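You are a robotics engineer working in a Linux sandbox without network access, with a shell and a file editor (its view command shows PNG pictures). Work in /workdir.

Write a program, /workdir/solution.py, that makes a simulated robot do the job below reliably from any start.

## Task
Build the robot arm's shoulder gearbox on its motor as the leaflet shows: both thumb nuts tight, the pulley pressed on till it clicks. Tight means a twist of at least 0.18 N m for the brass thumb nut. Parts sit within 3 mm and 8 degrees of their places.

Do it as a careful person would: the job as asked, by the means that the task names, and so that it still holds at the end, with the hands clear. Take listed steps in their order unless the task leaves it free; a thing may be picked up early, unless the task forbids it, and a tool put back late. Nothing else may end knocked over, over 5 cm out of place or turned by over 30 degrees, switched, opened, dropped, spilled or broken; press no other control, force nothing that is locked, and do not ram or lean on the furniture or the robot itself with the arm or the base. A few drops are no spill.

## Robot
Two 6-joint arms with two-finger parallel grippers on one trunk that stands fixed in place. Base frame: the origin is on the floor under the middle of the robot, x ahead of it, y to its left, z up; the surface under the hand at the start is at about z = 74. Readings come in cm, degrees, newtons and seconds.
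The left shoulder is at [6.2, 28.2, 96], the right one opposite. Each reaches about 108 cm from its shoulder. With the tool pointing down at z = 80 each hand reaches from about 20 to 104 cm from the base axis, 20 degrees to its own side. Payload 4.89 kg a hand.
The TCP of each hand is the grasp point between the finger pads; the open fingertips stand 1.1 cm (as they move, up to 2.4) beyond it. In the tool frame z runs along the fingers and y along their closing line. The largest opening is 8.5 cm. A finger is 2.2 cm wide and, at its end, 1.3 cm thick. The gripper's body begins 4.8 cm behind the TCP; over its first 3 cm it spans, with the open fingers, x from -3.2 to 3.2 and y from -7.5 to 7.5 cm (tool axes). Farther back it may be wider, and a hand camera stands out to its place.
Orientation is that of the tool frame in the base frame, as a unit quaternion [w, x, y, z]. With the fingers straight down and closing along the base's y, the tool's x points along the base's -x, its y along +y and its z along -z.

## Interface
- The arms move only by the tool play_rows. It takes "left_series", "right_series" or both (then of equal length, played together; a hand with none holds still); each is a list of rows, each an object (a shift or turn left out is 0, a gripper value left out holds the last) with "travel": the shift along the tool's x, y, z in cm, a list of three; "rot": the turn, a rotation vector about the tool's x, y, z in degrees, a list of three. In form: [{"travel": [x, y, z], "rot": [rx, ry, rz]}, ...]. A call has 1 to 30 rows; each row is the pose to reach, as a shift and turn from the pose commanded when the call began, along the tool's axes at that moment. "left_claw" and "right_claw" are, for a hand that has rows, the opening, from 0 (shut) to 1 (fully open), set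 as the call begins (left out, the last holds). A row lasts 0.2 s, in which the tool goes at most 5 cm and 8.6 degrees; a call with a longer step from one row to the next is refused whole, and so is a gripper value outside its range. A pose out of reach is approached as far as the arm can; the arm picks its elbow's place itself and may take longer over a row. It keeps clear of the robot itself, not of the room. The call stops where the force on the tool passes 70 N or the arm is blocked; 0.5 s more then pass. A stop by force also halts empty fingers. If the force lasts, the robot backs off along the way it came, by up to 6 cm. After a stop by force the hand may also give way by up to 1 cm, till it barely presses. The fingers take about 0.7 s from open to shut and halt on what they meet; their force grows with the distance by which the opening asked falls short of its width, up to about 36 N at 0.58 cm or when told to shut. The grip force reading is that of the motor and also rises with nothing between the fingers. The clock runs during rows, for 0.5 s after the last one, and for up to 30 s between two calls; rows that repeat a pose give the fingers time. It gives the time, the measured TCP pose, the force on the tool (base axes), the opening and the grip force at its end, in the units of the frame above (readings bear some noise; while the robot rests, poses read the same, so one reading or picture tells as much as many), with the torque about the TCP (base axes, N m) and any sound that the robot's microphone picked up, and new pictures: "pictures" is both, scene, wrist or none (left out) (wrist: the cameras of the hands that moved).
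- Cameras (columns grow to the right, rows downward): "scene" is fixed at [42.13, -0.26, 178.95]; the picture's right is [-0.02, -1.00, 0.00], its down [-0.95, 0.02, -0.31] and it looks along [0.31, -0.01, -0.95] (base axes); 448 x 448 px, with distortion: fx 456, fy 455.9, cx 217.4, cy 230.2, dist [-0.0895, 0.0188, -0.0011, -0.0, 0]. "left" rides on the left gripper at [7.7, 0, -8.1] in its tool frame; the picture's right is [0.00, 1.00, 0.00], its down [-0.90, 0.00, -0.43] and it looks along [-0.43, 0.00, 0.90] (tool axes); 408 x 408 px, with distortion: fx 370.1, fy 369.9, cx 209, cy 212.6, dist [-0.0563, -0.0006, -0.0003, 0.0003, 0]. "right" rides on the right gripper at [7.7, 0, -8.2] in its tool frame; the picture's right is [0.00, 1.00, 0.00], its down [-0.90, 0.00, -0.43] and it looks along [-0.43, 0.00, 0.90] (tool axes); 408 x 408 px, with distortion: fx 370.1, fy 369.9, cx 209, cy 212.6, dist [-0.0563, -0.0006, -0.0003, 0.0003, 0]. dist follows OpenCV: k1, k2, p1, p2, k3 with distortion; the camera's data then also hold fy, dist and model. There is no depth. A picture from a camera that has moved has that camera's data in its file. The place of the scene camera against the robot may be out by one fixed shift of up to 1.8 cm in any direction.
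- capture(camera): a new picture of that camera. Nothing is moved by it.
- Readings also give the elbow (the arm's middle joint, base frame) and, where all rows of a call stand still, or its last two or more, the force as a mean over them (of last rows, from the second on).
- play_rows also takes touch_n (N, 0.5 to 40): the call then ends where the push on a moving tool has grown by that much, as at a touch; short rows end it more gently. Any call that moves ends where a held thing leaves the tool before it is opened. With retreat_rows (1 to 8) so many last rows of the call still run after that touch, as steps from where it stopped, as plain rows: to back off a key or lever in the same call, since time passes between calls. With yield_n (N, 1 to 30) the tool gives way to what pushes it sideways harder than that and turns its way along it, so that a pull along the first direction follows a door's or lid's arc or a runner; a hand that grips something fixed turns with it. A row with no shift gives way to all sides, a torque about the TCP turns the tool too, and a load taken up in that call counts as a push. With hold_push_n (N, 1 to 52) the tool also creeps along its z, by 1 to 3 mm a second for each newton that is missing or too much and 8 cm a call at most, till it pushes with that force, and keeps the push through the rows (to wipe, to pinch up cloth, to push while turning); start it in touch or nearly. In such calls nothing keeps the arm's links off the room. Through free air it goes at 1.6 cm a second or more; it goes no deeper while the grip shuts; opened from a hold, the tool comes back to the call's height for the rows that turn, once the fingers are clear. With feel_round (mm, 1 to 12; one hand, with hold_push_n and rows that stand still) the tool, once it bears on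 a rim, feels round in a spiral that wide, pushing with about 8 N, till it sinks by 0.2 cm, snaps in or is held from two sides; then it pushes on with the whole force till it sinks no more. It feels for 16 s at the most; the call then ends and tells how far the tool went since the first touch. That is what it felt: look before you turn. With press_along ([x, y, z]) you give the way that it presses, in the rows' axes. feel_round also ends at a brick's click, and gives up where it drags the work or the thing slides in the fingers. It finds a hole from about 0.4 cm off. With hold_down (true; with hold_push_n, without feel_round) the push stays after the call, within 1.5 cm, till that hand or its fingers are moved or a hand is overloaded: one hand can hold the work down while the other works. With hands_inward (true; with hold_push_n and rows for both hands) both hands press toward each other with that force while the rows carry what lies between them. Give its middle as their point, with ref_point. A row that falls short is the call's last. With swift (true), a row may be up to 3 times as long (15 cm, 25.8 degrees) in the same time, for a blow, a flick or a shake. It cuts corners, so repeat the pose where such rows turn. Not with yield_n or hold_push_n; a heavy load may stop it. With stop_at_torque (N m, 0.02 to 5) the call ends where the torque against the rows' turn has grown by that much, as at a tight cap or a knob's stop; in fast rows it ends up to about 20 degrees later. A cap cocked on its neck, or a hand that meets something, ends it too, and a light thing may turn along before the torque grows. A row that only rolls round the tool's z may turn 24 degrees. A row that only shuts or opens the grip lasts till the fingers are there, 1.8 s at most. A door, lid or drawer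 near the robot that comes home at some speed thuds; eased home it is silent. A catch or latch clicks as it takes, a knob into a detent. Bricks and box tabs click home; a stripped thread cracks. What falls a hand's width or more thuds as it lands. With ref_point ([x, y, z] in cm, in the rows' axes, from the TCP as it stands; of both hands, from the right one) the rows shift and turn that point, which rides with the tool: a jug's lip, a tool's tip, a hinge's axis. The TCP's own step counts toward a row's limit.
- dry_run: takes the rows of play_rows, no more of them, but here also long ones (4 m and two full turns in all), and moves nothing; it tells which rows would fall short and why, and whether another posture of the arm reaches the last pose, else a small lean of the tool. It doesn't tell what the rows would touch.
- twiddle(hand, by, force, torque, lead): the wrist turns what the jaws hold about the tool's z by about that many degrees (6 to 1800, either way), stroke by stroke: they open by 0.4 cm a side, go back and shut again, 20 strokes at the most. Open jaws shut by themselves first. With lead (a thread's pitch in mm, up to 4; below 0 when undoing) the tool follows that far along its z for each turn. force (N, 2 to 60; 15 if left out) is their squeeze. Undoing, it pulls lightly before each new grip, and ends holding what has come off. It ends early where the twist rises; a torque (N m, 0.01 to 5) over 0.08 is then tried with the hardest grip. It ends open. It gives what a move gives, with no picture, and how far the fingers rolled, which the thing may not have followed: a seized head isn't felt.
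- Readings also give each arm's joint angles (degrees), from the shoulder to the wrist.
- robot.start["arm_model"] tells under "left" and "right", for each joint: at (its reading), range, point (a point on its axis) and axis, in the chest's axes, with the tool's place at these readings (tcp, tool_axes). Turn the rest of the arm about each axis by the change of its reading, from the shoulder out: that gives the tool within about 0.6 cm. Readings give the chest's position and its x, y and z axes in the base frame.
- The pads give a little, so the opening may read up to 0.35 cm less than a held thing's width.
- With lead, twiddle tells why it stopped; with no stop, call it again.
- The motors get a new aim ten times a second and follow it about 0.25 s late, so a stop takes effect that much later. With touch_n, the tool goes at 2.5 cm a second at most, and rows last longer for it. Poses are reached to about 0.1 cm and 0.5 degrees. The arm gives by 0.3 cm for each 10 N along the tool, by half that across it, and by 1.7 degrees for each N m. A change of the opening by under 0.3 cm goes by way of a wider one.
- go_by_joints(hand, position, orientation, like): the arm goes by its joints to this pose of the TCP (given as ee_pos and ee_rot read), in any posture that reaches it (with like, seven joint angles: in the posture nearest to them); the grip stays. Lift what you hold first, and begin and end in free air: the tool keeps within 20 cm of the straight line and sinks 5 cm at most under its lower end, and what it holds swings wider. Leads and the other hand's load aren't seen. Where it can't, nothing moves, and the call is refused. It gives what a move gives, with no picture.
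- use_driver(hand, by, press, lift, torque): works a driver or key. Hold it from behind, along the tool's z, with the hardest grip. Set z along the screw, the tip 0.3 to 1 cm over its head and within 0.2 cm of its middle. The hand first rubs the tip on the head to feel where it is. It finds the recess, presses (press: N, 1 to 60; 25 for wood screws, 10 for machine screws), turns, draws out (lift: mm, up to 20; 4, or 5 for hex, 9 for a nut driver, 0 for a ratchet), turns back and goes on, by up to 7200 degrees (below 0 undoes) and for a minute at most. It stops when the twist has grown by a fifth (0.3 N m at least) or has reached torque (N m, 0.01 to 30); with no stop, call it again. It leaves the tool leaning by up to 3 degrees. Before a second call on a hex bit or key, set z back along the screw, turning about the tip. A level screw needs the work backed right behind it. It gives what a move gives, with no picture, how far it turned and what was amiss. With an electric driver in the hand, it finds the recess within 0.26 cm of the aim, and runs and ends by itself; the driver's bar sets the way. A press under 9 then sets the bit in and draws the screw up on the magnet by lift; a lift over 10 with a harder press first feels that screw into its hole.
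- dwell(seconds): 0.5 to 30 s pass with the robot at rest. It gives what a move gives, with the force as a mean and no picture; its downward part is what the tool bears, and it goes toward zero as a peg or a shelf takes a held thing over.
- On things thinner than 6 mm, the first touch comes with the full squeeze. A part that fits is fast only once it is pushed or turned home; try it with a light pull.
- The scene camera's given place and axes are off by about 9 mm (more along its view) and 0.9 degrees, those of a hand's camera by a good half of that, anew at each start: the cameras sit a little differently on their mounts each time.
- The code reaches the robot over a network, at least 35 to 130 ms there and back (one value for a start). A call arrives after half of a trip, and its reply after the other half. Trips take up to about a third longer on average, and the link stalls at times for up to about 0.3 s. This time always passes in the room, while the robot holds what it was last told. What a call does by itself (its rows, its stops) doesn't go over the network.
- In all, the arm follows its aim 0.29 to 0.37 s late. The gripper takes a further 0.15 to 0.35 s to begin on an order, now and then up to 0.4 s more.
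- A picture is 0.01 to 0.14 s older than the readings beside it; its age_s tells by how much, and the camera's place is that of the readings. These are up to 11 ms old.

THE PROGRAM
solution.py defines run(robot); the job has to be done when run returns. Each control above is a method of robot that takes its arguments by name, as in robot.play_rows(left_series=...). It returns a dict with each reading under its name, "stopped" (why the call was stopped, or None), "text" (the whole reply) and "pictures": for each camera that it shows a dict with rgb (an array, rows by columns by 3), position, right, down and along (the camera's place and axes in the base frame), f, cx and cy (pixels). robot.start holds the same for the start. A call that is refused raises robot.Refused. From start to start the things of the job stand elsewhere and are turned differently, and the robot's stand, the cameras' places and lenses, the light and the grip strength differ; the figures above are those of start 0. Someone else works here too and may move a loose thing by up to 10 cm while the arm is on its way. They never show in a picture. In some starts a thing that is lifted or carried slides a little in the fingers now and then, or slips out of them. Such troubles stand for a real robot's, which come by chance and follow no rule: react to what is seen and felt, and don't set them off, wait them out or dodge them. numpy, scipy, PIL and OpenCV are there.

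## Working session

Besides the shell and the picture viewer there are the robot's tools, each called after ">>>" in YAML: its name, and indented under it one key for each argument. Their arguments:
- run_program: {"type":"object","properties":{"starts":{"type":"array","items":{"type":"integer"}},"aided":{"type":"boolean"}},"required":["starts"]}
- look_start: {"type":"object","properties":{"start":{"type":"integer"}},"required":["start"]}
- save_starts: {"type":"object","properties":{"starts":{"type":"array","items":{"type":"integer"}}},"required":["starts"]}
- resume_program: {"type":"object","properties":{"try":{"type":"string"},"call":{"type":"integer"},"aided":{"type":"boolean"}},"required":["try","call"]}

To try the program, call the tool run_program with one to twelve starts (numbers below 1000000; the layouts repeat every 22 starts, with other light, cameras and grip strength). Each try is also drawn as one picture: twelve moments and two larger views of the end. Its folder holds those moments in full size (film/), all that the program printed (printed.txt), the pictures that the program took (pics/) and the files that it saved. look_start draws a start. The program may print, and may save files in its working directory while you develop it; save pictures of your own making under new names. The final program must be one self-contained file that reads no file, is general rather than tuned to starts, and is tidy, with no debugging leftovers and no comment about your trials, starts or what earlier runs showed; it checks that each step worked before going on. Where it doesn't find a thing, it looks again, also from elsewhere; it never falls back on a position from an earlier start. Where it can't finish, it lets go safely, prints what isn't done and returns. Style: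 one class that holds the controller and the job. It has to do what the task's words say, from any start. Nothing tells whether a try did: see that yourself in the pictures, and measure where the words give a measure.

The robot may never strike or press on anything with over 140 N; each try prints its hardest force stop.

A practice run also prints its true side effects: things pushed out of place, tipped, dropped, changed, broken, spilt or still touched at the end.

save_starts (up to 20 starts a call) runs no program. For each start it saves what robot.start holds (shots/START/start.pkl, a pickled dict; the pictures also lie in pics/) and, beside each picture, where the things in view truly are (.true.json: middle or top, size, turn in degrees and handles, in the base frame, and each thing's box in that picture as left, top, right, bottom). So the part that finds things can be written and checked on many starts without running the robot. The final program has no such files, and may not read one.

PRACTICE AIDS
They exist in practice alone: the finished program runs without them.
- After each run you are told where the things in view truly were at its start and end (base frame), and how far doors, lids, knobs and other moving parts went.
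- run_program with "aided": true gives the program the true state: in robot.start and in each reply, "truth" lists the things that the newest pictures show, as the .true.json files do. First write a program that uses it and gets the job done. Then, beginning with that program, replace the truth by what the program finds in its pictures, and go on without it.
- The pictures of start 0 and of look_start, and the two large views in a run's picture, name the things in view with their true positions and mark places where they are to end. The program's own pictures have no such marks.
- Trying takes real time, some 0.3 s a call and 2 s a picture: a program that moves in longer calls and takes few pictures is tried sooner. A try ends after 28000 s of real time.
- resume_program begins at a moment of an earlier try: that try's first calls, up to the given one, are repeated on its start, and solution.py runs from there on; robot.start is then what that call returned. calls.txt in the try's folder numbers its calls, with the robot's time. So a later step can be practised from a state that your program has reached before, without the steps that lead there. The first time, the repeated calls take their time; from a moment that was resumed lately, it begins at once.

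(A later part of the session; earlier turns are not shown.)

```bash
cd /workdir/dev; cat c_class.py d_stock.py
```

```text
class Unfinished(Exception):
    """A step could not be done."""


class Mishap(Exception):
    """Something got in the way of a step, which may be tried again."""


class GearboxJob:
    """The controller of both arms and the job."""

    def __init__(self, robot):
        self.robot = robot
        self.now = robot.start
        chest = np.array(self.now["chest position"])
        self.shoulder = {h: chest + self.now["arm_model"][h]["point"][0] for h in HANDS}
        self.aim = {h: self.pose(h) for h in HANDS}
        self.doubt = {h: 1.0 for h in HANDS}
        self.mount = {h: np.zeros(6) for h in HANDS}
        self.table_z = TABLE_Z
        self.working = "left"
        self.motor = self.table = self.block = self.fixtures = self.held = self.set_down = None
        self.parts, self.fitted, self.setbacks, self.blocked = [], [], [], []
        self.clicked = self.slid = False
        self.cruise = TABLE_Z + 19.5

    # ------------------------------------------------------------------ arms

    def order(self, control, /, **arguments):
        """Runs one of the robot's controls and takes up its readings."""
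        try:
            self.now = control(**arguments)
        except self.robot.Refused as refusal:
            raise Mishap(f"a call was refused: {refusal}") from refusal
        self.clicked |= any(sound in self.now["text"] for sound in ("snap", "click"))

    def pose(self, hand):
        w, x, y, z = self.now[hand + "_ee_rot"]
        return np.array(self.now[hand + "_ee_pos"]), Rotation.from_quat([x, y, z, w]).as_matrix()

    def opening(self, hand):
        return self.now[hand + "_grip_width"]

    def bearing_of(self, hand, point):
        """The heading of the arm's plane when its wrist is over the point."""
        dx, dy = (point - self.shoulder[hand])[:2]
        side = np.arcsin(WRIST_SIDE / max(np.hypot(dx, dy), 20.0))
        return np.degrees(np.arctan2(dy, dx) + (side if hand == "left" else -side))

    def wrist(self, hand, position, axes):
        """At a tool pose: the middle of the wrist's first joint, its axis, and the link that leaves it."""
        centre = position - TOOL_LENGTH * axes[:, 2]
        normal = polar(1.0, self.bearing_of(hand, centre) + 90)
        link = unit(np.cross(axes[:, 2], normal))
        return centre - WRIST_STEP * link, normal, link

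    def arm_state(self, hand, position, axes):
        """The shoulder-to-wrist distance and the wrist's roll at a tool pose."""
        joint, normal, link = self.wrist(hand, position, axes)
        span = joint - self.shoulder[hand]
        stretch = np.linalg.norm(span - (span @ normal) * normal)
        return stretch, np.degrees(np.arctan2(link @ axes[:, 1], -link @ axes[:, 0]))

    def reaches(self, hand, position, axes):
        stretch, roll = self.arm_state(hand, position, axes)
        return stretch <= ARM_LENGTH and abs(roll) <= ROLL_RANGE

    def ease(self, hand, position, axes, pivot):
        """The pose, leant about the pivot just far enough for the arm to reach it."""
        hinge = polar(1.0, self.bearing_of(hand, position) - 90)
        for angle in np.arange(0.0, 50.0, 0.25):
            lean = spin(hinge * angle)
            eased = pivot + lean @ (position - pivot), lean @ axes
            if self.arm_state(hand, *eased)[0] <= ARM_LENGTH:
                break
        return eased

    def force(self, hand):
        return np.array(self.now[hand + "_force"])

    def unloaded(self, hand):
        """The pose that the tool would take if nothing pushed on it."""
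        position, axes = self.pose(hand)
        give = axes @ (self.force(hand) @ axes * COMPLIANCE)
        return position - give, spin(-1.7 * np.array(self.now[hand + "_ft_torque"])) @ axes

    def play(self, hand, poses, opening=None, **options):
        """Goes through the poses, a row each. Tells whether it got to the last without a touch."""
        for first in range(0, len(poses), 30):
            origin, frame = self.aim[hand]
            part = poses[first:first + 30]
            options[hand + "_series"] = [
                {"travel": (frame.T @ (p - origin)).tolist(), "rot": spin_of(frame.T @ r).tolist()} for p, r in part]
            if opening is not None:
                options[hand + "_claw"] = float(np.clip(opening / FULL_OPENING, 0.0, 1.0))
            self.order(self.robot.play_rows, **options)
            position, axes = self.unloaded(hand)
            goal, length = part[-1][0], np.linalg.norm(part[-1][0] - origin)
            if self.now["stopped"] and length > 0.05:
                goal = origin + (goal - origin) * ((position - origin) @ (goal - origin)) / length ** 2
            # The commanded pose drifts with the length of a call, and the tool jitters about it.
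            self.doubt[hand] += (0.04 * length) ** 2 + (np.linalg.norm(position - goal) > 0.3)
            trust = self.doubt[hand] / (self.doubt[hand] + JITTER ** 2)
            self.doubt[hand] *= 1.0 - trust
            self.aim[hand] = goal + trust * (position - goal), axes
            if self.held and self.opening(self.held.hand) < self.held.width - 0.5:
                raise Mishap(f"the {self.held.kind} slipped out of the fingers")
            if self.now["stopped"] and "touch_n" not in options:
                raise Mishap(self.now["stopped"])
            if self.now["stopped"]:
                return False
        return True

    def call(self, control, hand, /, **arguments):
        """Runs a control that finds its own way, and takes up the pose in which it ends."""
        self.order(control, **arguments)
        self.aim[hand], self.doubt[hand] = self.unloaded(hand), 1.0

    def angles(self, hand, position, axes):
        """Yaw, lean and side lean of a pose, the yaw counted the way that the wrist can roll."""
        angles = Rotation.from_matrix(axes @ TOOL_DOWN).as_euler("ZYX", degrees=True)
        heading = self.bearing_of(hand, position)
        angles[0] = heading + wrap(angles[0] - heading)
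        return angles

    def line(self, hand, start, goal, step):
        """Poses along the straight way to the goal, leant about the held part's foot where they are out of reach."""
        (origin, frame), (position, axes) = start, goal
        pivot = self.held.offset if self.held and self.held.hand == hand else np.zeros(3)
        first, last = self.angles(hand, origin, frame), self.angles(hand, position, axes)
        count = max(1, np.ceil(np.linalg.norm(position - origin) / step), np.ceil(np.linalg.norm(last - first) / 7.5))
        while True:
            poses = [(origin, frame)]
            for share in np.arange(1, count + 1) / count:
                r = Rotation.from_euler("ZYX", first + share * (last - first), degrees=True).as_matrix() @ TOOL_DOWN
                p = origin + share * (position - origin)
                poses.append(self.ease(hand, p, r, p + r @ pivot))
            if all(np.linalg.norm(q - p) < 4.8 and np.linalg.norm(spin_of(r.T @ s)) < 8.3
                   for (p, r), (q, s) in zip(poses, poses[1:])):
                return poses[1:]
            count = np.ceil(count * 1.3)

    def move(self, hand, position, axes=None, step=4.0, **options):
        axes = self.aim[hand][1] if axes is None else axes
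        return self.play(hand, self.line(hand, self.aim[hand], (position, axes), step), **options)

    def creep(self, hand, position, axes=None, touch=5.0, **options):
        """Goes to the pose in short calls, which are exact. Tells whether it got there untouched."""
        start = self.aim[hand][0]
        count = max(1, int(np.ceil(np.linalg.norm(position - start) / 0.55)))
        for left in range(count - 1, -1, -1):
            goal = position + UP * (start - position)[2] * left / count
            if not self.move(hand, goal, axes, step=0.2, touch_n=touch, **options) or self.force(hand)[2] > touch:
                return False
        return True

    def travel(self, hand, position, axes, height, **options):
        """Goes up to the height, across, and down to the pose."""
        origin, frame = self.aim[hand]
        height = max(height, position[2])
        if origin[2] < height - 0.5:
            self.move(hand, np.r_[origin[:2], height], frame)
        self.move(hand, np.r_[position[:2], height], axes, **options)
        if position[2] < height:
            self.move(hand, position, axes)

    def park(self, hand):
        home = self.shoulder[hand] + [46.0, 14.0 if hand == "left" else -14.0, 4.0]
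        if np.linalg.norm(self.aim[hand][0] - home) > 2.0:
            self.travel(hand, home, attitude(0.0), self.cruise)

    def use(self, hand):
        """Clears the way for this hand."""
        self.park("right" if hand == "left" else "left")
        self.working = hand

    # --------------------------------------------------------------- cameras

    def look(self, hand):
        """A picture from the hand's camera, with the tool's pose at that moment."""
        self.order(self.robot.play_rows, **{hand + "_series": [{}]}, pictures="wrist")
        picture = self.now["pictures"][hand]
        told = Rotation.from_matrix(np.array([picture[k] for k in ("right", "down", "along")]).T).as_matrix()
        view = Record(hand=hand, rgb=picture["rgb"].astype(np.float32), dist=picture["dist"],
                      focal=np.array([picture["f"], picture["fy"]]), centre=np.array([picture["cx"], picture["cy"]]),
                      tcp=self.pose(hand)[0], tool=told @ CAMERA_AXES.T, opening=self.opening(hand))
        self.place_camera(view, self.mount[hand])
        self.mask_fingers(view)
        return view

    @staticmethod
    def place_camera(view, mount):
        view.position = view.tcp + view.tool @ (CAMERA_PLACE + mount[:3])
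        view.axes = view.tool @ CAMERA_AXES @ spin(mount[3:])

    @staticmethod
    def mask_fingers(view):
        """Sets view.clear: 1 where the picture shows neither the fingers nor its own border."""
        view.clear = np.zeros(view.rgb.shape[:2], np.float32)
        view.clear[3:-3, 3:-3] = 1.0
        for box in hand_boxes(view.opening)[:2]:
            corners = np.array([[x, y, z] for x in box[:, 0] for y in box[:, 1] for z in box[:, 2]])
            for side in (1, -1):
                pixels = project(view, view.tcp + (corners * [1, side, 1]) @ view.tool.T)
                cv2.fillConvexPoly(view.clear, cv2.convexHull(pixels.round().astype(np.int32)), 0.0)
        view.clear = cv2.erode(view.clear, np.ones((5, 5), np.uint8))

    def facing(self, hand, target, distance, yaw, lean):
        """The tool pose in which the camera faces the target."""
        axes = attitude(yaw, lean)
        position = target - axes @ (CAMERA_PLACE + self.mount[hand][:3] + distance * CAMERA_AXES[:, 2])
        return self.ease(hand, position, axes, target)

    # ----------------------------------------------------------------- motor

    def on_motor(self, radius=0.0, angle=0.0, z=0.0):
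        return self.motor.place + polar(radius, self.motor.yaw + angle, z)

    def spot_motor(self, view, centre, half):
        """The best match for the motor's plate near the centre: score and place."""
        cell = 0.12
        grid = level_grid(centre, half + 7.0, cell)
        pixels = project(view, grid)
        seen = sample(view.clear, pixels) > 0.99
        red, green, blue = (sample(view.rgb[..., k], pixels) + 8.0 for k in range(3))
        level = np.median(view.rgb.mean(2))
        brass = ndimage.uniform_filter(seen * (np.minimum(red, 1.3 * green) > 1.5 * blue) * 1.0, 7)
        dark = seen * (red + green + blue < 3.2 * level) * (abs(np.log(red / blue)) < 0.3) * 1.0
        distance = np.linalg.norm(level_grid([0, 0, 0], 3.6, cell), axis=2)
        band = ((distance > 1.6) & (distance < 3.6)) * 1.0
        score = np.minimum(brass / 0.5, 1.0) * cv2.filter2D(dark, -1, band / band.sum()) ** 2
        score[np.abs(grid - centre).max(2) > half] = 0.0
        return score.max(), grid[np.unravel_index(score.argmax(), score.shape)]

    def match_plate(self, view, place, yaws, half):
        """Slides and turns the ring of holes over the picture. Gives contrast, place and yaw."""
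        shade = np.log(cv2.GaussianBlur(view.rgb.mean(2), (0, 0), 1.2) + 8.0)
        cell = 0.08
        grid = level_grid(place, half + 4.4, cell)
        plane = sample(shade, project(view, grid))
        distance = np.linalg.norm(level_grid([0, 0, 0], 0.96, cell), axis=2)
        inside, rim = (distance < 0.52) * 1.0, ((distance > 0.72) & (distance < 0.95)) * 1.0
        contrast = np.clip(cv2.filter2D(plane, -1, rim / rim.sum() - inside / inside.sum()), -0.25, 0.25)
        middle, count = len(grid) // 2, round(half / cell)
        best = (-np.inf, None, None)
        for yaw in yaws:
            offsets = np.round(polar(RING_RADIUS / cell, yaw + np.arange(7) * 360 / 7)[:, :2]).astype(int) + middle
            score = np.mean([contrast[i - count:i + count + 1, j - count:j + count + 1] for i, j in offsets], 0)
            score = ndimage.gaussian_filter(score, 1.5)
            if score.max() > best[0]:
                i, j = np.unravel_index(score.argmax(), score.shape)
                best = score.max(), grid[middle - count + i, middle - count + j], yaw
        return best

    def find_motor(self):
        """Looks over the table for the motor, then from close by for the way that it is turned."""
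        for x, y in ((80, 8), (80, -16), (80, 30), (92, 0), (70, 0)):
            hand = "left" if y >= 0 else "right"
            self.use(hand)
            centre = np.array([x, y, self.table_z + PLATE_HEIGHT])
            self.travel(hand, *self.facing(hand, centre, 40.0, 0.0, 0.0), self.table_z + 22.0, opening=FULL_OPENING)
            score, place = self.spot_motor(self.look(hand), centre, 20.0)
            if score < 0.4:
                continue
            hand = self.nearest(place)
            self.use(hand)
            self.travel(hand, *self.facing(hand, place, 24.0, 0.0, 0.0), self.table_z + 20.0, opening=FULL_OPENING)
            view = self.look(hand)
            contrast, place, yaw = self.match_plate(view, place, np.arange(0.0, 360 / 7, 2.0), 2.5)
            if contrast < 0.1:
                continue
            yaws = yaw + np.arange(7) * 360 / 7
            red = cv2.GaussianBlur(view.rgb[..., 0], (0, 0), 2.0)
            shine = [np.min([sample(red, project(view, place + polar(r, a, np.linspace(2.4, 4.0, 6)))).mean()
                             for r in (STUD_RADIUS, -STUD_RADIUS)]) for a in yaws]
            self.motor = Record(place=place, yaw=wrap(yaws[np.argmax(shine)]))
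            return hand
        raise Unfinished("the motor was not found")

    def calibrate(self, first):
        """Looks at the motor's holes from many sides, then solves for both camera mounts and the motor."""
        views = []
        for hand in sorted(HANDS, key=lambda h: h != first):
            self.use(hand)
            heading = self.bearing_of(hand, self.motor.place)
            for distance, yaw, lean in ((26, 0, 0), (20, 0, -25), (20, 70, 0), (20, 140, 0), (22, 60, 18),
< truncated lines 287-303 >
...or with a reach to their rims."""
        def holes(values):
            return values[12:15] + polar(RING_RADIUS, values[15] + np.arange(7) * 360 / 7)

        def misfit(values):
            rims = circles(holes(values), values[16], 24)[0]
            errors = [values[:12] * 0.3, [(values[14] - TABLE_Z - PLATE_HEIGHT) * 20.0, values[16] - HOLE_RADIUS]]
            for view, (pixels, across, contrast) in zip(views, edges):
                self.place_camera(view, values[:6] if view.hand == "left" else values[6:12])
                if reach:
                    errors.append(((project(view, rims) - pixels) * across).sum(1) * (contrast > 1.0))
                else:
                    errors.append((project(view, holes(values)) - view.holes).ravel() * 0.5)
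            return np.concatenate(errors)

        values = np.r_[self.mount["left"], self.mount["right"], self.motor.place, self.motor.yaw, HOLE_RADIUS]
        model = circles(holes(values), HOLE_RADIUS, 24, outward=False)
        edges = [find_edges(view, view.rgb.mean(2), *model, reach) for view in views]
        values = least_squares(misfit, values, loss="soft_l1", f_scale=0.5, x_scale="jac", ftol=1e-5).x
        self.mount = {"left": values[:6], "right": values[6:12]}
        self.motor = Record(place=values[12:15], yaw=values[15])

    # ----------------------------------------------------------- loose parts

    def missing(self):
        """The kinds of which too few are known."""
        kinds = [family(part.kind) for part in self.parts + self.fitted]
        return {kind for kind, count in NEEDED.items() if kinds.count(kind) < count}

    def take_stock(self):
        """Lists the loose parts. While some are missing, it looks closely at what may be one, and from elsewhere."""
        for shift in (0.0, 5.0, -5.0):
            earlier, views = self.parts, self.survey(shift)
            found = [part for part in self.map_table(views) if self.inside(part.place) > margin(part.kind)]
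            found.sort(key=lambda part: PARTS[part.kind].least - part.score)
            self.parts = [part for part in found if self.is_sure(part)]
            self.verify([part for part in found + earlier if not self.setbacks_at(part.place)])
            if self.missing():
                self.verify(sorted(self.search_all(views) + found + earlier, key=lambda part: self.setbacks_at(part.place)))
            if not self.missing():
                return

    def verify(self, candidates):
        """Locates those of the candidates that would make up for missing parts, each place once."""
        first = len(self.setbacks)
        for part in candidates:
            if family(part.kind) in self.missing() and self.is_new(part) and not self.setbacks_at(part.place, first):
                self.locate(part)

    def survey(self, shift):
        """Pictures of the whole table."""
        views = []
        for hand in sorted(HANDS, key=lambda h: h != self.working):
            self.use(hand)
            side = 1.0 if hand == "left" else -1.0
            for ahead, aside, lean in ((-8.0, 11.0, -10.0), (-8.0, 35.0, -10.0), (13.0, 35.0, 8.0), (13.0, 11.0, 8.0)):
                target = np.r_[self.motor.place[:2] * [1.0, 0.6] + [ahead + shift, side * aside + shift], self.table_z]
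                pose = self.facing(hand, target, 36.0, 4.0 * shift, lean - shift)
                self.travel(hand, *pose, self.cruise, opening=FULL_OPENING)
                views.append(sort_colours(self.look(hand)))
        return views

    def map_table(self, views):
        """Finds the table's extent and the fixed things on it. Gives what look like loose parts."""
        grid = level_grid(np.r_[self.motor.place[:2] * [1.0, 0.6], self.table_z], 60.0, CELL)[220:-160]
        layers = [overlay([view], grid, ["table"]) for view in views]
        seen = np.max([weight for _, weight in layers], 0) > 0.1
        bare = np.max([masks[0] * (weight > 0.1) for masks, weight in layers], 0) > 0.5
        top = convex(largest(ndimage.binary_opening(bare, iterations=2)))
        self.table = Record(grid=grid, inside=depth_in(top), tall=self.table.tall if self.table else top)

        wood = np.min([overlay(views, grid + z * UP, ["wood"])[0][0] for z in (0.5, BLOCK_HEIGHT)], 0) > 0.5
        wood = largest(ndimage.binary_opening(wood & (self.table.inside > 3.0), iterations=3))
        self.block = Record(place=self.motor.place, yaw=0.0, body=[])
        if wood.sum() * CELL ** 2 > 30.0:
            centre, size, yaw = cv2.minAreaRect(grid[wood][:, :2].astype(np.float32))
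            tabs = [slab(2.2, 2.3, 0.0, 0.55) + [end * (max(size) / 2 + 1.1), 0.0, 0.0] for end in (1, -1)]
            self.block = Record(place=np.r_[centre, self.table_z], yaw=yaw + 90.0 * (size[0] < size[1]),
                                body=tabs + [slab(max(size), min(size), 0.0, BLOCK_HEIGHT)])
        found = self.find_parts(views, grid)
        self.parts = [part for part in found if family(part.kind) != "pin" or self.is_sure(part)]

        # Whatever else has always hidden much of the table may be tall: the taller, the farther in from its rim.
        known = np.zeros(bare.shape, np.uint8)
        for piece in self.pieces():
            cells = (piece - grid[0, 0])[:, 1::-1] / CELL
            cv2.fillConvexPoly(known, cv2.convexHull(cells.round().astype(np.int32)), 1)
        taken = top & ~bare
        height = np.minimum(1.5 + 2.2 * depth_in(taken | ~top), 30.0)
        unknown = ndimage.binary_opening(taken & ~ndimage.binary_dilation(known, iterations=8), iterations=3)
        labels, count = ndimage.label(unknown)
        areas = ndimage.sum(seen, labels, np.arange(1, count + 1)) * CELL ** 2
        tall = np.isin(labels, np.flatnonzero(areas > 12.0) + 1) & ndimage.binary_dilation(self.table.tall, iterations=20)
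        marks = tall & ~ndimage.binary_erosion(tall)
        marks[::5, ::5] = tall[::5, ::5]
        self.fixtures = np.concatenate([grid[marks] + share * height[marks, None] * UP for share in (0.3, 0.65, 1.0)])
        self.table.inside, self.table.tall = depth_in(top & ~tall), tall
        return found

    def inside(self, points):
        """How far points lie inside the open part of the table."""
        cells = np.atleast_2d(points - self.table.grid[0, 0])[..., 1::-1] / CELL
        return sample(self.table.inside, cells)

    def pieces(self, but=None):
        """The convex pieces of all known things."""
        things = [(self.motor, MOTOR_BODY), (self.block, self.block.body)]
        things += [(part, PARTS[part.kind].body) for part in self.parts + self.fitted if part is not but]
        return [placed(piece, thing) for thing, body in things for piece in body]

    def support(self, place):
        """The height of the surface on which a part at about this place lies."""
        tops = [piece[:, 2].max() for piece in self.pieces() if covers(piece, place)]
        return min(tops or [self.table_z], key=lambda top: abs(top - place[2]))

    def find_parts(self, views, grid):
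        """What look like loose parts on the grid in these views, the larger kinds first."""
        table = overlay(views, grid, ["table"])[0][0]
        claim(views, self.motor, MOTOR_BODY)
        claim(views, self.block, self.block.body[:2])
        for part in self.fitted:
            claim(views, part, PARTS[part.kind].body)
        found, inside = [], self.inside(grid)
        for kind, spec in PARTS.items():
            if not spec.face or spec.tilt == 180:
                continue
            score, yaw = match(views, kind, grid, CELL)
            size = 2 * int((spec.radius + 1.5) / CELL) + 1
            score *= ramp(cv2.blur(table, (size, size)), 0.1, 0.3) * (inside > margin(kind))
            while score.max() > spec.least:
                cell = np.unravel_index(score.argmax(), score.shape)
                found.append(Record(kind=kind, place=grid[cell].copy(), yaw=yaw[cell], score=score[cell]))
                if kind != "pin" or self.is_sure(found[-1]):
                    claim(views, found[-1], spec.body)
                score[np.linalg.norm(grid - grid[cell], axis=2) < 1.8 * spec.radius] = 0.0
        return found

    def claim_known(self, views, kind, point=None):
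        """Claims anew the known things that may be taken for a part of the kind; with a point, also what may hide it."""
        pieces, grey = self.pieces(), PARTS[kind].tint in ("white", "bright", "glint")
        things = [(self.motor, MOTOR_POSTS), (self.block, self.block.body[:2])]
        things += [(part, PARTS[part.kind].body) for part in self.parts + self.fitted
                   if family(part.kind) == family(kind) or (grey and part.kind != "disc")]
        alike = [placed(piece, thing) for thing, body in things for piece in body]
        for view in views:
            nearer = [] if point is None else [piece[(piece - point) @ unit(point - view.position) < -1.5] for piece in pieces]
            view.unclaimed = view.clear * (1 - cv2.dilate(silhouette(view, alike + nearer), np.ones((3, 3), np.uint8)))

    def search(self, views, names, grid, heights):
        """What look like parts of these names, however they lie and at any of the heights over the grid."""
        found = []
        for kind in (kind for name in names for kind in kinds_of(name)):
            self.claim_known(views, kind)
            for point in [point for point in traces(views, kind, grid, heights) if self.inside(point) > 0.8][:3]:
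                self.claim_known(views, kind, point)
                found.append(fit_shape(views, kind, point))
        return found

    def search_all(self, views):
        """Searches the views of the table, and new ones of the motor, for the missing parts; the likeliest first."""
        found = self.search(views, self.missing(), self.table.grid[::2, ::2], np.arange(0.5, 5.0, 0.6))
        found += self.search(self.look_round(self.on_motor(z=-4.0), 33.0), self.missing(),
                             level_grid(self.on_motor(z=-PLATE_HEIGHT), 12.0, 0.25), np.arange(0.5, 14.0, 0.5))
        return sorted((part for part in found if part.score > 0.2), key=lambda part: -part.score)[:6]

    def setbacks_at(self, place, first=0):
        """How often a look or a grip has failed near the place."""
        return sum(np.linalg.norm(place - other) < 1.5 for other in self.setbacks[first:])

    def is_sure(self, part):
        """Whether a match is good enough to count without a closer look."""
        return (part.kind != "lying pin" and part.score > min(PARTS[part.kind].least + 0.15, 0.9)
                and self.inside(part.place) > 2.0 and not self.setbacks_at(part.place))

    def is_new(self, part):
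        return not any(np.linalg.norm(part.place - known.place) < 1.0
                       or covers(placed(np.concatenate(PARTS[known.kind].body), known), part.place) for known in self.parts)

    def forget(self, part):
        self.parts = [other for other in self.parts if other is not part]

    def nearest(self, place):
        return min(HANDS, key=lambda hand: np.linalg.norm(place - self.shoulder[hand]))

    def look_round(self, place, distance):
        """Pictures of a place from up to four sides."""
        hand, views = self.nearest(place), []
        self.use(hand)
        for yaw in self.bearing_of(hand, place) + np.array([-135.0, -45.0, 45.0, 135.0]):
            pose = self.facing(hand, place, distance, yaw, 0.0)
            if self.room(hand, *pose, hand_boxes(FULL_OPENING), self.obstacles()) > 0.5:
                self.travel(hand, *pose, self.cruise, opening=FULL_OPENING)
                views.append(sort_colours(self.look(hand)))
        return views

    def locate(self, part, grip=None):
        """Looks at a part from close by and lists it as it is seen, or forgets it. Gives what it lists."""
        self.forget(part)
        seen = self.close_up(part, grip) or self.examine(part)
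        if not seen:
            self.setbacks.append(part.place)
        return seen

    def close_up(self, part, grip):
        """Lists a part, and new neighbours, if one picture shows it plainly on the table. Its place is then exact."""
        if not PARTS[part.kind].face or not part.place[2] == self.support(part.place) == self.table_z:
            return None
        hand = grip.hand if grip else self.nearest(part.place)
        self.use(hand)
        heading = self.bearing_of(hand, part.place)
        yaw = grip.yaw if grip and grip.axes[2, 2] < -0.99 else heading
        for back in np.arange(0.0, 20.0):
            position = part.place + 15.5 * UP - polar(back, heading)
            axes = attitude(heading if back else yaw, -back)
            if self.reaches(hand, position, axes):
                break
        self.travel(hand, position, axes, self.cruise, opening=FULL_OPENING)
        view = sort_colours(self.look(hand))
        claim([view], self.block, self.block.body[:2])
        seen = sight(view, part.kind, part.place, 1.5)
        if family(part.kind) in ("nut", "pulley"):
            seen = sight(view, "inverted " * is_inverted(view, seen) + family(part.kind), seen.place, 0.6)
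        plain = seen.score > 0.75 and (seen.share > 0.55 or part.kind == "lying pin")
        if not (plain or (seen.score > 0.1 and seen.share > 0.92)) or not self.is_new(seen):
            return None
        seen.exact = True
        self.parts.append(seen)
        for other in self.find_parts([view], level_grid(seen.place, 13.0, CELL)):
            if self.is_sure(other) and self.is_new(other):
                self.parts.append(other)
        return seen

    def examine(self, part):
        """Lists a part if pictures from all round show it about its place, in whatever way and at whatever height.
        That place is only rough, unless the part stands just as it was set down."""
        name, middle = family(part.kind), placed(np.concatenate(PARTS[part.kind].shape), part).mean(0)
        grid, heights = level_grid(middle, PARTS[name].radius + 3.0, 0.25), np.arange(-3.0, 3.1, 0.5)
        views = self.look_round(middle, 27.0)
        found = self.search(views, [name], grid, heights[middle[2] + heights > self.table_z]) if len(views) > 1 else []
        seen = max((other for other in found if other.place[2] > self.table_z - 1.2),
                   key=lambda other: other.score, default=None)
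        if not seen or seen.score < 0.45:
            return None
        if seen.kind == part.kind and PARTS[part.kind].tilt == 90:
            # Lying, it looks alike from both ends, so the way that it was known to point holds.
            seen.yaw = part.yaw + wrap(seen.yaw - part.yaw, 180.0)
        level = self.support(seen.place)
        seen.place[2] = level if -1.2 < seen.place[2] - level < 0.45 else max(seen.place[2], self.table_z)
        seen.exact = part is self.set_down and seen.kind == part.kind and np.linalg.norm(seen.place - part.place) < 0.4
        self.parts.append(seen)
        return seen
```

```bash
cd /workdir/dev; cat e_job.py
```

```text
    # -------------------------------------------------------------- planning

    def obstacles(self, but=None):
        """Points on everything that a hand must keep clear of, and that it could not rise past."""
        return np.concatenate([self.fixtures, placed(UNDER_PLATE, self.motor)] + self.pieces(but))

    def room(self, hand, position, axes, boxes, points):
        """How far the hand and the wrist keep from the points and from the table."""
        joint, normal, _ = self.wrist(hand, position, axes)
        aside = normal * (WRIST_SIDE if hand == "left" else -WRIST_SIDE)
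        housings = np.array([position - TOOL_LENGTH * axes[:, 2], joint, joint + aside / 2, joint + aside])
        slopes = np.array([axes[2, 0], -abs(axes[2, 1]), axes[2, 2]])
        lowest = position[2] + (boxes[1:] * slopes).min(1).sum(1).min()
        return min(clearance(points, position, axes, boxes), lowest - self.table_z - 0.5,
                   cdist(housings, points).min(initial=99.0) - WRIST_RADIUS,
                   housings[:, 2].min() - self.table_z - WRIST_RADIUS - 1.0)

    def best_pose(self, hands, poses, width, gap, points, rise=4.0):
        """Of the hands and the poses in their reach, the choice that keeps farthest from the points, or None."""
        boxes, choices = hand_boxes(width + gap, width), []
        points = points[np.linalg.norm((points - poses[0][0])[:, :2], axis=1) < 45.0]
        for hand, (index, (position, axes)) in product(hands, enumerate(poses)):
            across = max(0.0, position[1] * (-1.0 if hand == "left" else 1.0))
            if across < 25.0 and self.reaches(hand, position, axes) and self.reaches(hand, position + rise * UP, axes):
                if self.room(hand, position, axes, boxes, points[::12]) <= 0.1:
                    continue
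                room = self.room(hand, position, axes, boxes, points)
                yaw, lean, _ = self.angles(hand, position, axes)
                cost = abs(yaw - self.bearing_of(hand, position)) / 600 + abs(lean) / 60 + across / 60 - min(room, 1.0)
                choices.append(Record(hand=hand, index=index, position=position, axes=axes, yaw=yaw, room=room,
                                      cost=cost + 0.1 * (hand != self.working), opening=width + gap))
        return min((choice for choice in choices if choice.room > 0.1), key=lambda choice: choice.cost, default=None)

    def plan_grip(self, part, fitters, ranks=None):
        """The best way to take a part, or None. A grip of rank 0 serves to fit the part or to tip it;
        any other only to bring it to a better place."""
        spec = PARTS[part.kind]
        body, plate = placed(np.concatenate(spec.body), part), placed(UNDER_PLATE, self.motor)
        if body[:, 2].max() < self.motor.place[2] and any(covers(plate, point) for point in body):
            return None
        if spec.tilt:
            half = (spec.tilt - PARTS[spec.then].tilt) / 2
            ways = [(HANDS, spec, (half + 5.0, 5.0 - half), (spec.back,)), (HANDS, spec, (0.0,), (0.0,))]
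        else:
            ways = [(fitters.hands, spec, leans, (0.0,)) for leans in ((fitters.lean,), LEANS[:3])]
        holds = [spec, BY_ITS_ENDS] if part.kind == "lying pin" else [spec]
        ways += [(HANDS, hold, leans, (0.0,)) for leans in ((0.0,), LEANS) for hold in holds]
        ways += [(HANDS, hold, LEANS, (hold.slack, -hold.slack)) for hold in holds]
        for rank, (hands, hold, leans, shifts) in enumerate(ways[:ranks]):
            sides = np.arange(0.0, 360.0, 10.0)
            if hold.across is not None:
                sides = part.yaw + hold.across - 90.0 + np.arange(0.0, 360.0, min(hold.period, 180) if rank else hold.period)
            poses = [grip_pose(hold, part.place + polar(shift, side), side + 180.0 * (lean < 0), lean)
                     for lean, side, shift in product(leans, sides, shifts)]
            grip = self.best_pose(hands, poses, hold.width, 2.0 if hold is BY_ITS_ENDS else 1.0, self.obstacles(part))
            if grip:
                grip.part, grip.hold, grip.rank = part, hold, rank
                return grip
        return None

    def fitters(self, kind, seat):
        """The hands that can hold a part of the kind in its seat, and the lean that they need for it."""
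        spec = PARTS[kind]
        for lean, rise in ((0.0, 7.0), (0.0, 1.0), (-10.0, 4.0), (-20.0, 4.0)):
            poses = [grip_pose(spec, seat, yaw, lean) for yaw in np.arange(0.0, 360.0, 10.0)]
            hands = [hand for hand in HANDS if self.best_pose([hand], poses, spec.width, 1.0, self.obstacles(), rise)]
            if hands:
                return Record(hands=hands, lean=lean)
        raise Unfinished(f"the seat of the {kind} is out of reach")

    def best_turn(self, place, yaws, rise):
        """Of these turns of the held part at the place, the one that leaves the hand the most room, or None."""
        poses = [self.holding(place, yaw) for yaw in yaws]
        choice = self.best_pose([self.held.hand], poses, self.held.width, 0.7, self.obstacles(), rise)
        return choice and yaws[choice.index]

    def free_spot(self, fitters):
        """A place on the table, and a turn, at which the held part can be set down for the fitters."""
        kind, yaws = self.held.kind, np.arange(0.0, 360.0, 15.0)
        outline = np.concatenate([share * np.concatenate(PARTS[kind].body) for share in (1.0, 0.7, 0.35)])
        outlines = np.array([outline @ turn("z", yaw).T for yaw in yaws])
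        others = cKDTree(self.obstacles()[:, :2])
        spots = self.table.grid[::10, ::10][self.table.inside[::10, ::10] > 4.0]
        room = others.query(spots[:, :2])[0] - PARTS[kind].radius
        spots = spots[np.argsort(0.03 * cdist(spots, [self.foot(), self.motor.place]).sum(1) - np.minimum(room, 5.0))]
        for ranks, lean in ((1, 0.0), (2, -20.0)):
            for spot in spots:
                if not any(self.reaches(hand, spot + 8.0 * UP, attitude(self.bearing_of(hand, spot), lean))
                           for hand in fitters.hands):
                    continue
                points = spot + outlines
                free = np.minimum(others.query(points[..., :2])[0], self.inside(points) - 1.0).min(1) > 1.0
                yaw = self.best_turn(spot, yaws[free], 4.0) if free.any() else None
                if yaw is not None and self.plan_grip(Record(kind=kind, place=spot, yaw=yaw), fitters, ranks):
                    return spot, yaw
        raise Unfinished(f"there is no free spot for the {kind}")

    # -------------------------------------------------------------- handling

    def set_opening(self, hand, opening):
        self.play(hand, [self.aim[hand]], opening=opening)

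    def reach_down(self, grip, above):
        """Comes down on a planned pose from this far above it. Tells how far over it a touch stopped the hand."""
        hand, start = grip.hand, grip.position + above * UP
        self.use(hand)
        self.travel(hand, np.r_[start[:2], max(start[2], self.aim[hand][0][2])], grip.axes,
                    self.cruise if grip.axes[2, 2] > -0.99 else 0.0, opening=grip.opening)
        self.set_opening(hand, grip.opening)
        self.move(hand, start, grip.axes, step=2.5)
        if (self.move(hand, grip.position + 0.4 * UP, grip.axes, step=0.5, touch_n=4.0)
                and self.creep(hand, grip.position, grip.axes)):
            return 0.0
        self.move(hand, self.aim[hand][0] + 0.2 * UP, grip.axes)
        return max(self.aim[hand][0][2] - grip.position[2], 0.1)

    def pick(self, grip):
        """Takes a part that was just located. One that is to be tipped counts as its next kind from then on."""
        hand, part, spec = grip.hand, grip.part, PARTS[grip.part.kind]
        short = self.reach_down(grip, height_of(part.kind) - grip.hold.grip + (0.8 if part.exact else 2.0))
        if short < 1.5:
            self.set_opening(hand, 0.0)
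        if abs(self.opening(hand) - grip.hold.width) > 0.4:
            self.set_opening(hand, grip.opening)
            self.setbacks.append(part.place)
            raise Mishap(f"the fingers missed the {part.kind}")
        tcp, axes = self.pose(hand)
        kind, foot, frame = part.kind, part.place, turn("z", part.yaw)
        if spec.tilt and grip.rank == 0:
            side = turn("z", np.degrees(np.arctan2(-axes[1, 2], -axes[0, 2])))
            kind, frame = spec.then, side @ turn("y", spec.tilt - PARTS[spec.then].tilt)
            foot = part.place + side @ spec.foot - frame @ PARTS[kind].foot
        self.held = Record(kind=kind, hand=hand, width=self.opening(hand), frame=axes.T @ frame,
                           offset=axes.T @ (foot - tcp) * [1.0, 0.0, 1.0],
                           ready=part.exact and not (short or spec.tilt or grip.rank))
        if self.held.ready:
            self.held.as_taken = self.sight_held()
        self.forget(part)
        if not self.move(hand, self.aim[hand][0] + 2.0 * UP, step=0.5, touch_n=15.0):
            self.release()
            self.setbacks.append(part.place)
            raise Mishap(f"the {part.kind} is stuck")

    def drag(self, part):
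        """Draws a part that can't be taken toward open space, with the shut fingertips on its top."""
        spec, points = PARTS[part.kind], self.obstacles(part)
        self.setbacks.append(part.place)
        body = placed(np.concatenate(spec.body), part)
        walls = cKDTree(points[points[:, 2] > part.place[2] + 0.3, :2])

        def space(shift):
            way = body + np.linspace(0.2, 1.0, 5)[:, None, None] * shift
            return np.log(np.clip(np.minimum(walls.query(way[..., :2])[0], self.inside(way)).min(1), 0.05, 3.0)).sum()

        top = body[body[:, 2] > body[:, 2].max() - 0.15].mean(0)
        outward = np.degrees(np.arctan2(*(top - self.motor.place)[1::-1]))
        spots = top - 0.3 * UP + polar([0.0, spec.slack, -spec.slack], part.yaw if spec.across == 90.0 else outward)
        # A part that can roll is drawn mainly along its axis.
        shifts = polar(1.0, np.arange(0.0, 360.0, 15.0)) * [4.0, 2.0 if spec.across == 90.0 else 4.0, 0.0]
        shifts = sorted(shifts @ turn("z", part.yaw).T, key=space, reverse=True)[:4]
        for (step, sides), shift in product(((30.0, [0.0]), (15.0, [0.0, -20.0, 20.0, -38.0, 38.0])), shifts):
            poses = [touch_pose(*way) for way in product(spots, np.arange(0.0, 360.0, step), LEANS, sides)]
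            for old in self.blocked:
                poses = [(position, axes) for position, axes in poses
                         if np.linalg.norm(position - old.position) > 3.0 or np.trace(axes.T @ old.axes) < 2.7]
            touch = self.best_pose(HANDS, poses, 0.0, 0.0, np.r_[points, points - shift / 2, points - shift])
            if touch:
                if self.reach_down(touch, 2.0) > 0.9:
                    self.blocked.append(touch)
                self.push(touch.hand, 3.0, 16, shift)
                self.move(touch.hand, self.aim[touch.hand][0] + 2.5 * UP, step=0.5)
                part.place = part.place + 0.7 * shift
                return
        raise Mishap(f"the {part.kind} can't be got at")

    def holding(self, place, yaw):
        """The tool's pose in which the held part stands upright at the place, turned by the yaw."""
        axes = turn("z", yaw) @ self.held.frame.T
        return place - axes @ self.held.offset, axes

    def foot(self):
        """Where the held part's foot is."""
        position, axes = self.pose(self.held.hand)
        return position + axes @ self.held.offset

    def sight_held(self):
        """What the camera sees of the held part, with its shift along the tool's axes from where it should be."""
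        view = sort_colours(self.look(self.held.hand))
        seen = sight(view, self.held.kind, self.foot(), 0.7)
        seen.shift = (seen.place - self.foot()) @ view.tool
        return seen

    def check_grip(self):
        """Looks whether the held part has slid in the fingers. Once in a step, that calls for a new grip;
        after that, the part is felt into its seat."""
        before, seen = self.held.as_taken, self.sight_held()
        plain = seen.score > 0.75 * before.score and min(seen.share, before.share) > 0.25
        if plain and np.linalg.norm(seen.shift - before.shift) > 0.25 and not self.slid:
            self.slid = True
            raise Mishap(f"the {self.held.kind} slid in the fingers")

    def release(self):
        """Lets the held part go and draws the fingers up past it."""
        held, self.held = self.held, None
        self.set_opening(held.hand, held.width + 0.7)
        rise = height_of(held.kind) - PARTS[held.kind].grip + 1.2
        self.move(held.hand, self.aim[held.hand][0] + rise * UP, step=0.8)

    def convey(self, place, yaw):
        """Brings the held part to the place, no higher than it and the hand need to pass over things."""
        held, hand = self.held, self.held.hand
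        start, goal = self.aim[hand], self.holding(place, yaw)
        body = held.offset + np.concatenate(PARTS[held.kind].body) @ held.frame.T
        points, boxes = self.obstacles(), hand_boxes(held.width)
        way, floors = [start] + self.line(hand, start, goal, CARRY_STEP), []
        for position, axes in way:
            part = position + body @ axes.T
            under = points[cKDTree(part[:, :2]).query(points[:, :2])[0] < 2.0, 2].max(initial=self.table_z)
            z = position[2] + under + 1.0 + PARTS[held.kind].slide - part[:, 2].min()
            while z < self.cruise and self.room(hand, np.r_[position[:2], z - 1.0], axes, boxes, points) < 0.5:
                z += 0.5
            floors.append(min(z, self.cruise))
        floors[0], floors[-1] = max(floors[0], start[0][2]), max(floors[-1], goal[0][2])
        track = [position[:2] for position, _ in way]
        heights = np.max(floors - 1.5 * np.maximum(cdist(track, track) - 1.0, 0.0), axis=1)
        way = [start] + [(np.r_[position[:2], z], axes) for (position, axes), z in zip(way, heights)] + [goal]
        self.play(hand, [pose for leg in zip(way, way[1:]) for pose in self.line(hand, *leg, 1.2 * CARRY_STEP)])

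    def put_aside(self, fitters):
        """Sets the held part down on a free spot, by touch."""
        held = self.held
        spot, yaw = self.free_spot(fitters)
        self.convey(spot + (2.0 + PARTS[held.kind].slide) * UP, yaw)
        if self.move(held.hand, *self.holding(spot + 0.9 * UP, yaw), step=0.3, touch_n=3.0):
            self.creep(held.hand, *self.holding(spot - 1.6 * UP, yaw), touch=3.0)
        self.set_down = Record(kind=held.kind, place=np.r_[self.foot()[:2], self.table_z], yaw=yaw)
        self.parts.append(self.set_down)
        self.release()

    def choose(self, kind, fitters):
        """The part of the kind to take next, and a grip for it if there is one. What lies on something goes first."""
        def preference(pair):
            part, grip = pair
            ease = (part.kind != kind, grip.rank, grip.cost) if grip else (2,)
            return (-round(part.place[2] - self.table_z), *ease)

        pairs = [(part, self.plan_grip(part, fitters)) for part in self.parts if family(part.kind) == kind]
        if not pairs:
            raise Mishap(f"no {kind} is to be found")
        return min(pairs, key=preference)

    def fetch(self, kind, fitters):
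        """Takes a part of the kind upright with one of the fitters. Where it must, it first draws the part
        into the open, tips it, or brings it to them."""
        for _ in range(12):
            part = self.locate(*self.choose(kind, fitters))
            if not part:
                self.take_stock()
                continue
            grip = self.plan_grip(part, fitters)
            if not grip or self.setbacks_at(part.place) % 3 == 2:
                self.drag(part)
                continue
            self.pick(grip)
            if self.held.ready:
                return
            self.put_aside(fitters)
        raise Mishap(f"no {kind} could be taken")

    def carry(self, place, yaw, above, period=10.0):
        """Brings the held part over its seat. Gives the turn that it then has."""
        hand = self.held.hand
        yaw = self.best_turn(place + 0.15 * UP, yaw + np.arange(0.0, 360.0, period), 0.0)
        if yaw is None:
            raise Mishap(f"the hand has no room at the seat of the {self.held.kind}")
        self.convey(place + (above + 1.5) * UP, yaw)
        self.check_grip()
        self.creep(hand, *self.holding(place + above * UP, yaw))
        return yaw

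    def push(self, hand, force, rows=3, shift=(0.0, 0.0, 0.0), **options):
        """Pushes straight down with this force, and meanwhile moves by the shift."""
        frame = self.aim[hand][1]
        options[hand + "_series"] = [{"travel": (frame.T @ shift * (row + 1) / rows).tolist()} for row in range(rows)]
        self.call(self.robot.play_rows, hand, hold_push_n=force, press_along=(-frame[2]).tolist(), **options)

    def lower(self, place, yaw, slack=0.2, force=12.0):
        """Lowers the held part till its foot is within the slack of the place; on a rim it feels for the way in."""
        hand = self.held.hand
        for width in (2.0, 3.0, 4.0):
            self.creep(hand, *self.holding(place - 0.4 * UP, yaw), touch=min(force, 8.0))
            if self.foot()[2] - place[2] > slack:
                self.push(hand, force, feel_round=width)
            if self.foot()[2] - place[2] <= slack:
                return
            self.move(hand, *self.holding(np.r_[place[:2], self.foot()[2] + 0.4], yaw), step=0.3)
        raise Mishap(f"the {self.held.kind} did not go into its seat")

    def inspect(self, kind, seat):
        """Looks at a seat from above, from up to three sides. Gives the part as seen in it, or None."""
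        hand = self.working
        position, heading = np.r_[seat[:2], self.motor.place[2] + SHAFT_TOP + 6.0], self.bearing_of(hand, seat)
        for yaw in (self.angles(hand, *self.aim[hand])[0], heading + 50.0, heading - 50.0):
            self.travel(hand, position, attitude(yaw), position[2], opening=FULL_OPENING)
            seen = sight(sort_colours(self.look(hand)), kind, seat, 0.8)
            if seen.score > 0.7 * PARTS[kind].least and np.linalg.norm(seen.place - seat) < 0.25:
                return seen
        return None

    def withdraw(self):
        """After a mishap: feels whether the working hand still holds its part, draws it up, and parks the other."""
        hand, held, self.held = self.working, self.held, None
        if held and self.opening(hand) < 0.4:
            self.set_opening(hand, held.width)
        elif held and self.opening(hand) < held.width + 0.4:
            self.held, held.width = held, self.opening(hand)
        position = self.aim[hand][0]
        self.move(hand, position + 2.0 * UP, step=0.5)
        if not self.held:
            self.move(hand, np.r_[position[:2], max(position[2] + 2.0, self.cruise)])
        self.use(hand)

    def recover(self, kind, seat, fitters):
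        """Makes ready for another try: sets down what the hand still holds, or else looks over the table again.
        Gives the part if it has dropped into its seat and needs no fastening."""
        self.withdraw()
        if self.held:
            self.put_aside(fitters)
            return None
        seen = kind not in ("nut", "pulley") and self.inspect(kind, seat)
        if not seen:
            self.take_stock()
        return seen

    # ------------------------------------------------------------------- job

    def fit(self, kind, seat, insert):
        """One step of the leaflet: fetches a part, lets insert put it into its seat, and checks it there."""
        fitters, trouble = self.fitters(kind, self.last_hold(kind, seat)), None
        self.slid = False
        for _ in range(10):
            try:
                seen = trouble and self.recover(kind, seat, fitters)
                if not seen:
                    self.fetch(kind, fitters)
                    insert(seat)
                    self.release()
                    seen = self.inspect(kind, seat)
                if not seen:
                    raise Mishap(f"the {kind} is not seen in its seat")
                self.fitted.append(Record(kind=kind, place=seat, yaw=seen.yaw))
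                return
            except Mishap as mishap:
                print(f"Trouble: {mishap}.")
                trouble = mishap
        raise Unfinished(str(trouble))

    def last_hold(self, kind, seat):
        """The lowest place of a part at which the fingers still have room: the cover's boss stops them short."""
        return seat + 0.6 * UP * (kind == "bearing" and seat[2] > self.motor.place[2] + COVER_TOP)

    def insert_cam_bearing(self, seat):
        """The bearing goes over the motor's shaft first, and then aside onto the cam."""
        between = (seat + self.motor.place) / 2
        yaw = self.carry(between, 0.0, CAM_TIP + 0.3)
        self.creep(self.held.hand, *self.holding(between + (CAM_TIP - 0.4) * UP, yaw))
        self.lower(seat, yaw)

    def insert_disc(self, seat):
        self.lower(seat, self.carry(seat, self.motor.yaw + 30.0, CAM_TIP + 0.3, 60.0))

    def insert_pin(self, seat):
        self.lower(seat, self.carry(seat, 0.0, 2.5))

    def insert_rotor(self, seat):
        """The rotor's drive pins go into the holes of the disc."""
        self.show_rotor()
        disc = next(part for part in self.fitted if part.kind == "disc")
        self.lower(seat, self.carry(seat, disc.yaw, 2.3, 60.0))

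    def show_rotor(self):
        """Holds the rotor up to the other hand's camera, to learn how its drive pins are turned."""
        hand = self.held.hand
        other, side = ("right", 1.0) if hand == "left" else ("left", -1.0)
        place = np.array([self.shoulder[hand][0] + 64.0, 10.0 * side, self.table_z + 23.0])
        relative = self.angles(hand, *self.holding(place, 0.0))[0]
        self.convey(place, -relative)
        position, axes = self.facing(other, place + 0.5 * UP, 19.0, 55.0 * side, -85.0)
        self.move(other, position - 8.0 * axes[:, 2] + 3.0 * UP, axes, opening=FULL_OPENING)
        self.move(other, position, axes)
        best = 0.0
        for extra in (0.0, 10.0, -10.0):
            self.move(hand, *self.holding(place, extra - relative))
            yaw, lead = find_drive_pins(self.look(other), self.foot())
            if lead > best:
                best, frame = lead, self.pose(hand)[1].T @ turn("z", yaw)
            if best > 1.08:
                break
        self.held.frame = frame
        self.move(other, position - 8.0 * axes[:, 2] + 3.0 * UP, axes)
        self.park(other)
        if best < 1.06:
            raise Mishap("the rotor's drive pins are not where they should be")

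    def insert_cover(self, seat):
        self.lower(seat, self.carry(seat, self.motor.yaw, SHAFT_TOP - STANDOFF_TOP + 0.4, 180.0))

    def insert_nut(self, seat):
        """Sets the nut on its thread and turns it down till it is tight on the cover. A weak grip slips on it
        short of the first twist asked for, so the later ones lie nearer to the 0.18 N m that it needs."""
        hand, left = self.held.hand, THREAD_LENGTH
        self.lower(seat + left * UP, self.carry(seat, 0.0, STUD_TOP - COVER_TOP + 0.4), 0.25, 6.0)
        for torque in NUT_TORQUES:
            turns = min(left / THREAD_PITCH + 1.0, 4.0)
            self.call(self.robot.twiddle, hand, hand=hand, by=360 * turns, lead=10 * THREAD_PITCH, torque=torque)
            left = max(left - self.now["fingers rolled"] / 360 * THREAD_PITCH, 0.0)
            if "torque asked for" in self.now["text"] and left < 0.25:
                return
            upright = attitude(self.angles(hand, *self.aim[hand])[0])
            self.creep(hand, seat + (left + self.held.offset[2]) * UP, upright)
        raise Mishap("the nut could not be tightened")

    def insert_top_bearing(self, seat):
        """The bearing goes down the rotor's shaft till the fingers meet the cover's boss, which is all but home."""
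        yaw = self.carry(self.last_hold("bearing", seat), 0.0, SHAFT_TOP - BEARING_FOOT - 0.2)
        self.lower(self.on_motor(z=BOSS_TOP - PARTS["bearing"].grip), yaw, 0.35)

    def insert_pulley(self, seat):
        """Presses the pulley onto the rotor's shaft till it clicks."""
        yaw = self.carry(seat, self.motor.yaw, SHAFT_TOP - PULLEY_FOOT + 0.4, 60.0)
        self.clicked = False
        self.lower(seat, yaw, 0.9, 8.0)
        for force in (12.0, 18.0, 24.0):
            self.push(self.held.hand, force, 6)
            if self.clicked:
                return
        raise Mishap("the pulley did not click")

    def build(self):
        """The steps of the leaflet, in their order."""
        self.calibrate(self.find_motor())
        self.take_stock()
        cam = self.on_motor(CAM_OFFSET)
        self.fit("bearing", cam, self.insert_cam_bearing)
        self.fit("disc", cam, self.insert_disc)
        disc = self.fitted[-1]
        for hole in (0, 3, 4, 1, 2, 5, 6):
            self.fit("pin", self.on_motor(RING_RADIUS, hole * 360 / 7, PIN_FOOT), self.insert_pin)
        disc.yaw = (self.inspect("disc", cam) or disc).yaw
        self.fit("rotor", self.on_motor(z=ROTOR_FOOT), self.insert_rotor)
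        self.fit("cover", self.on_motor(z=STANDOFF_TOP), self.insert_cover)
        for angle in (0.0, 180.0):
            self.fit("nut", self.on_motor(STUD_RADIUS, angle, COVER_TOP), self.insert_nut)
        self.fit("bearing", self.on_motor(z=BEARING_FOOT), self.insert_top_bearing)
        self.fit("pulley", self.on_motor(z=PULLEY_FOOT), self.insert_pulley)

    def give_up(self, trouble):
        """Tells what isn't done, and sets down what the hand still holds."""
        done = [part.kind for part in self.fitted]
        left = [f"{count - done.count(kind)} x {kind}" for kind, count in NEEDED.items() if done.count(kind) < count]
        print(f"The gearbox is not finished, because {trouble}. Not fitted: {', '.join(left)}.")
        self.withdraw()
        if self.held:
            self.put_aside(Record(hands=HANDS, lean=0.0))

    def run(self):
        """Does the job, or as much of it as it can, and takes the hands clear."""
        try:
            try:
                self.build()
                print("The gearbox is built: both nuts are tight and the pulley has clicked.")
            except (Unfinished, Mishap) as trouble:
                self.give_up(trouble)
            for hand in HANDS:
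                self.park(hand)
        except (Unfinished, Mishap) as trouble:
            print(f"The hands could not be taken clear, because {trouble}.")


def run(robot):
    GearboxJob(robot).run()
```

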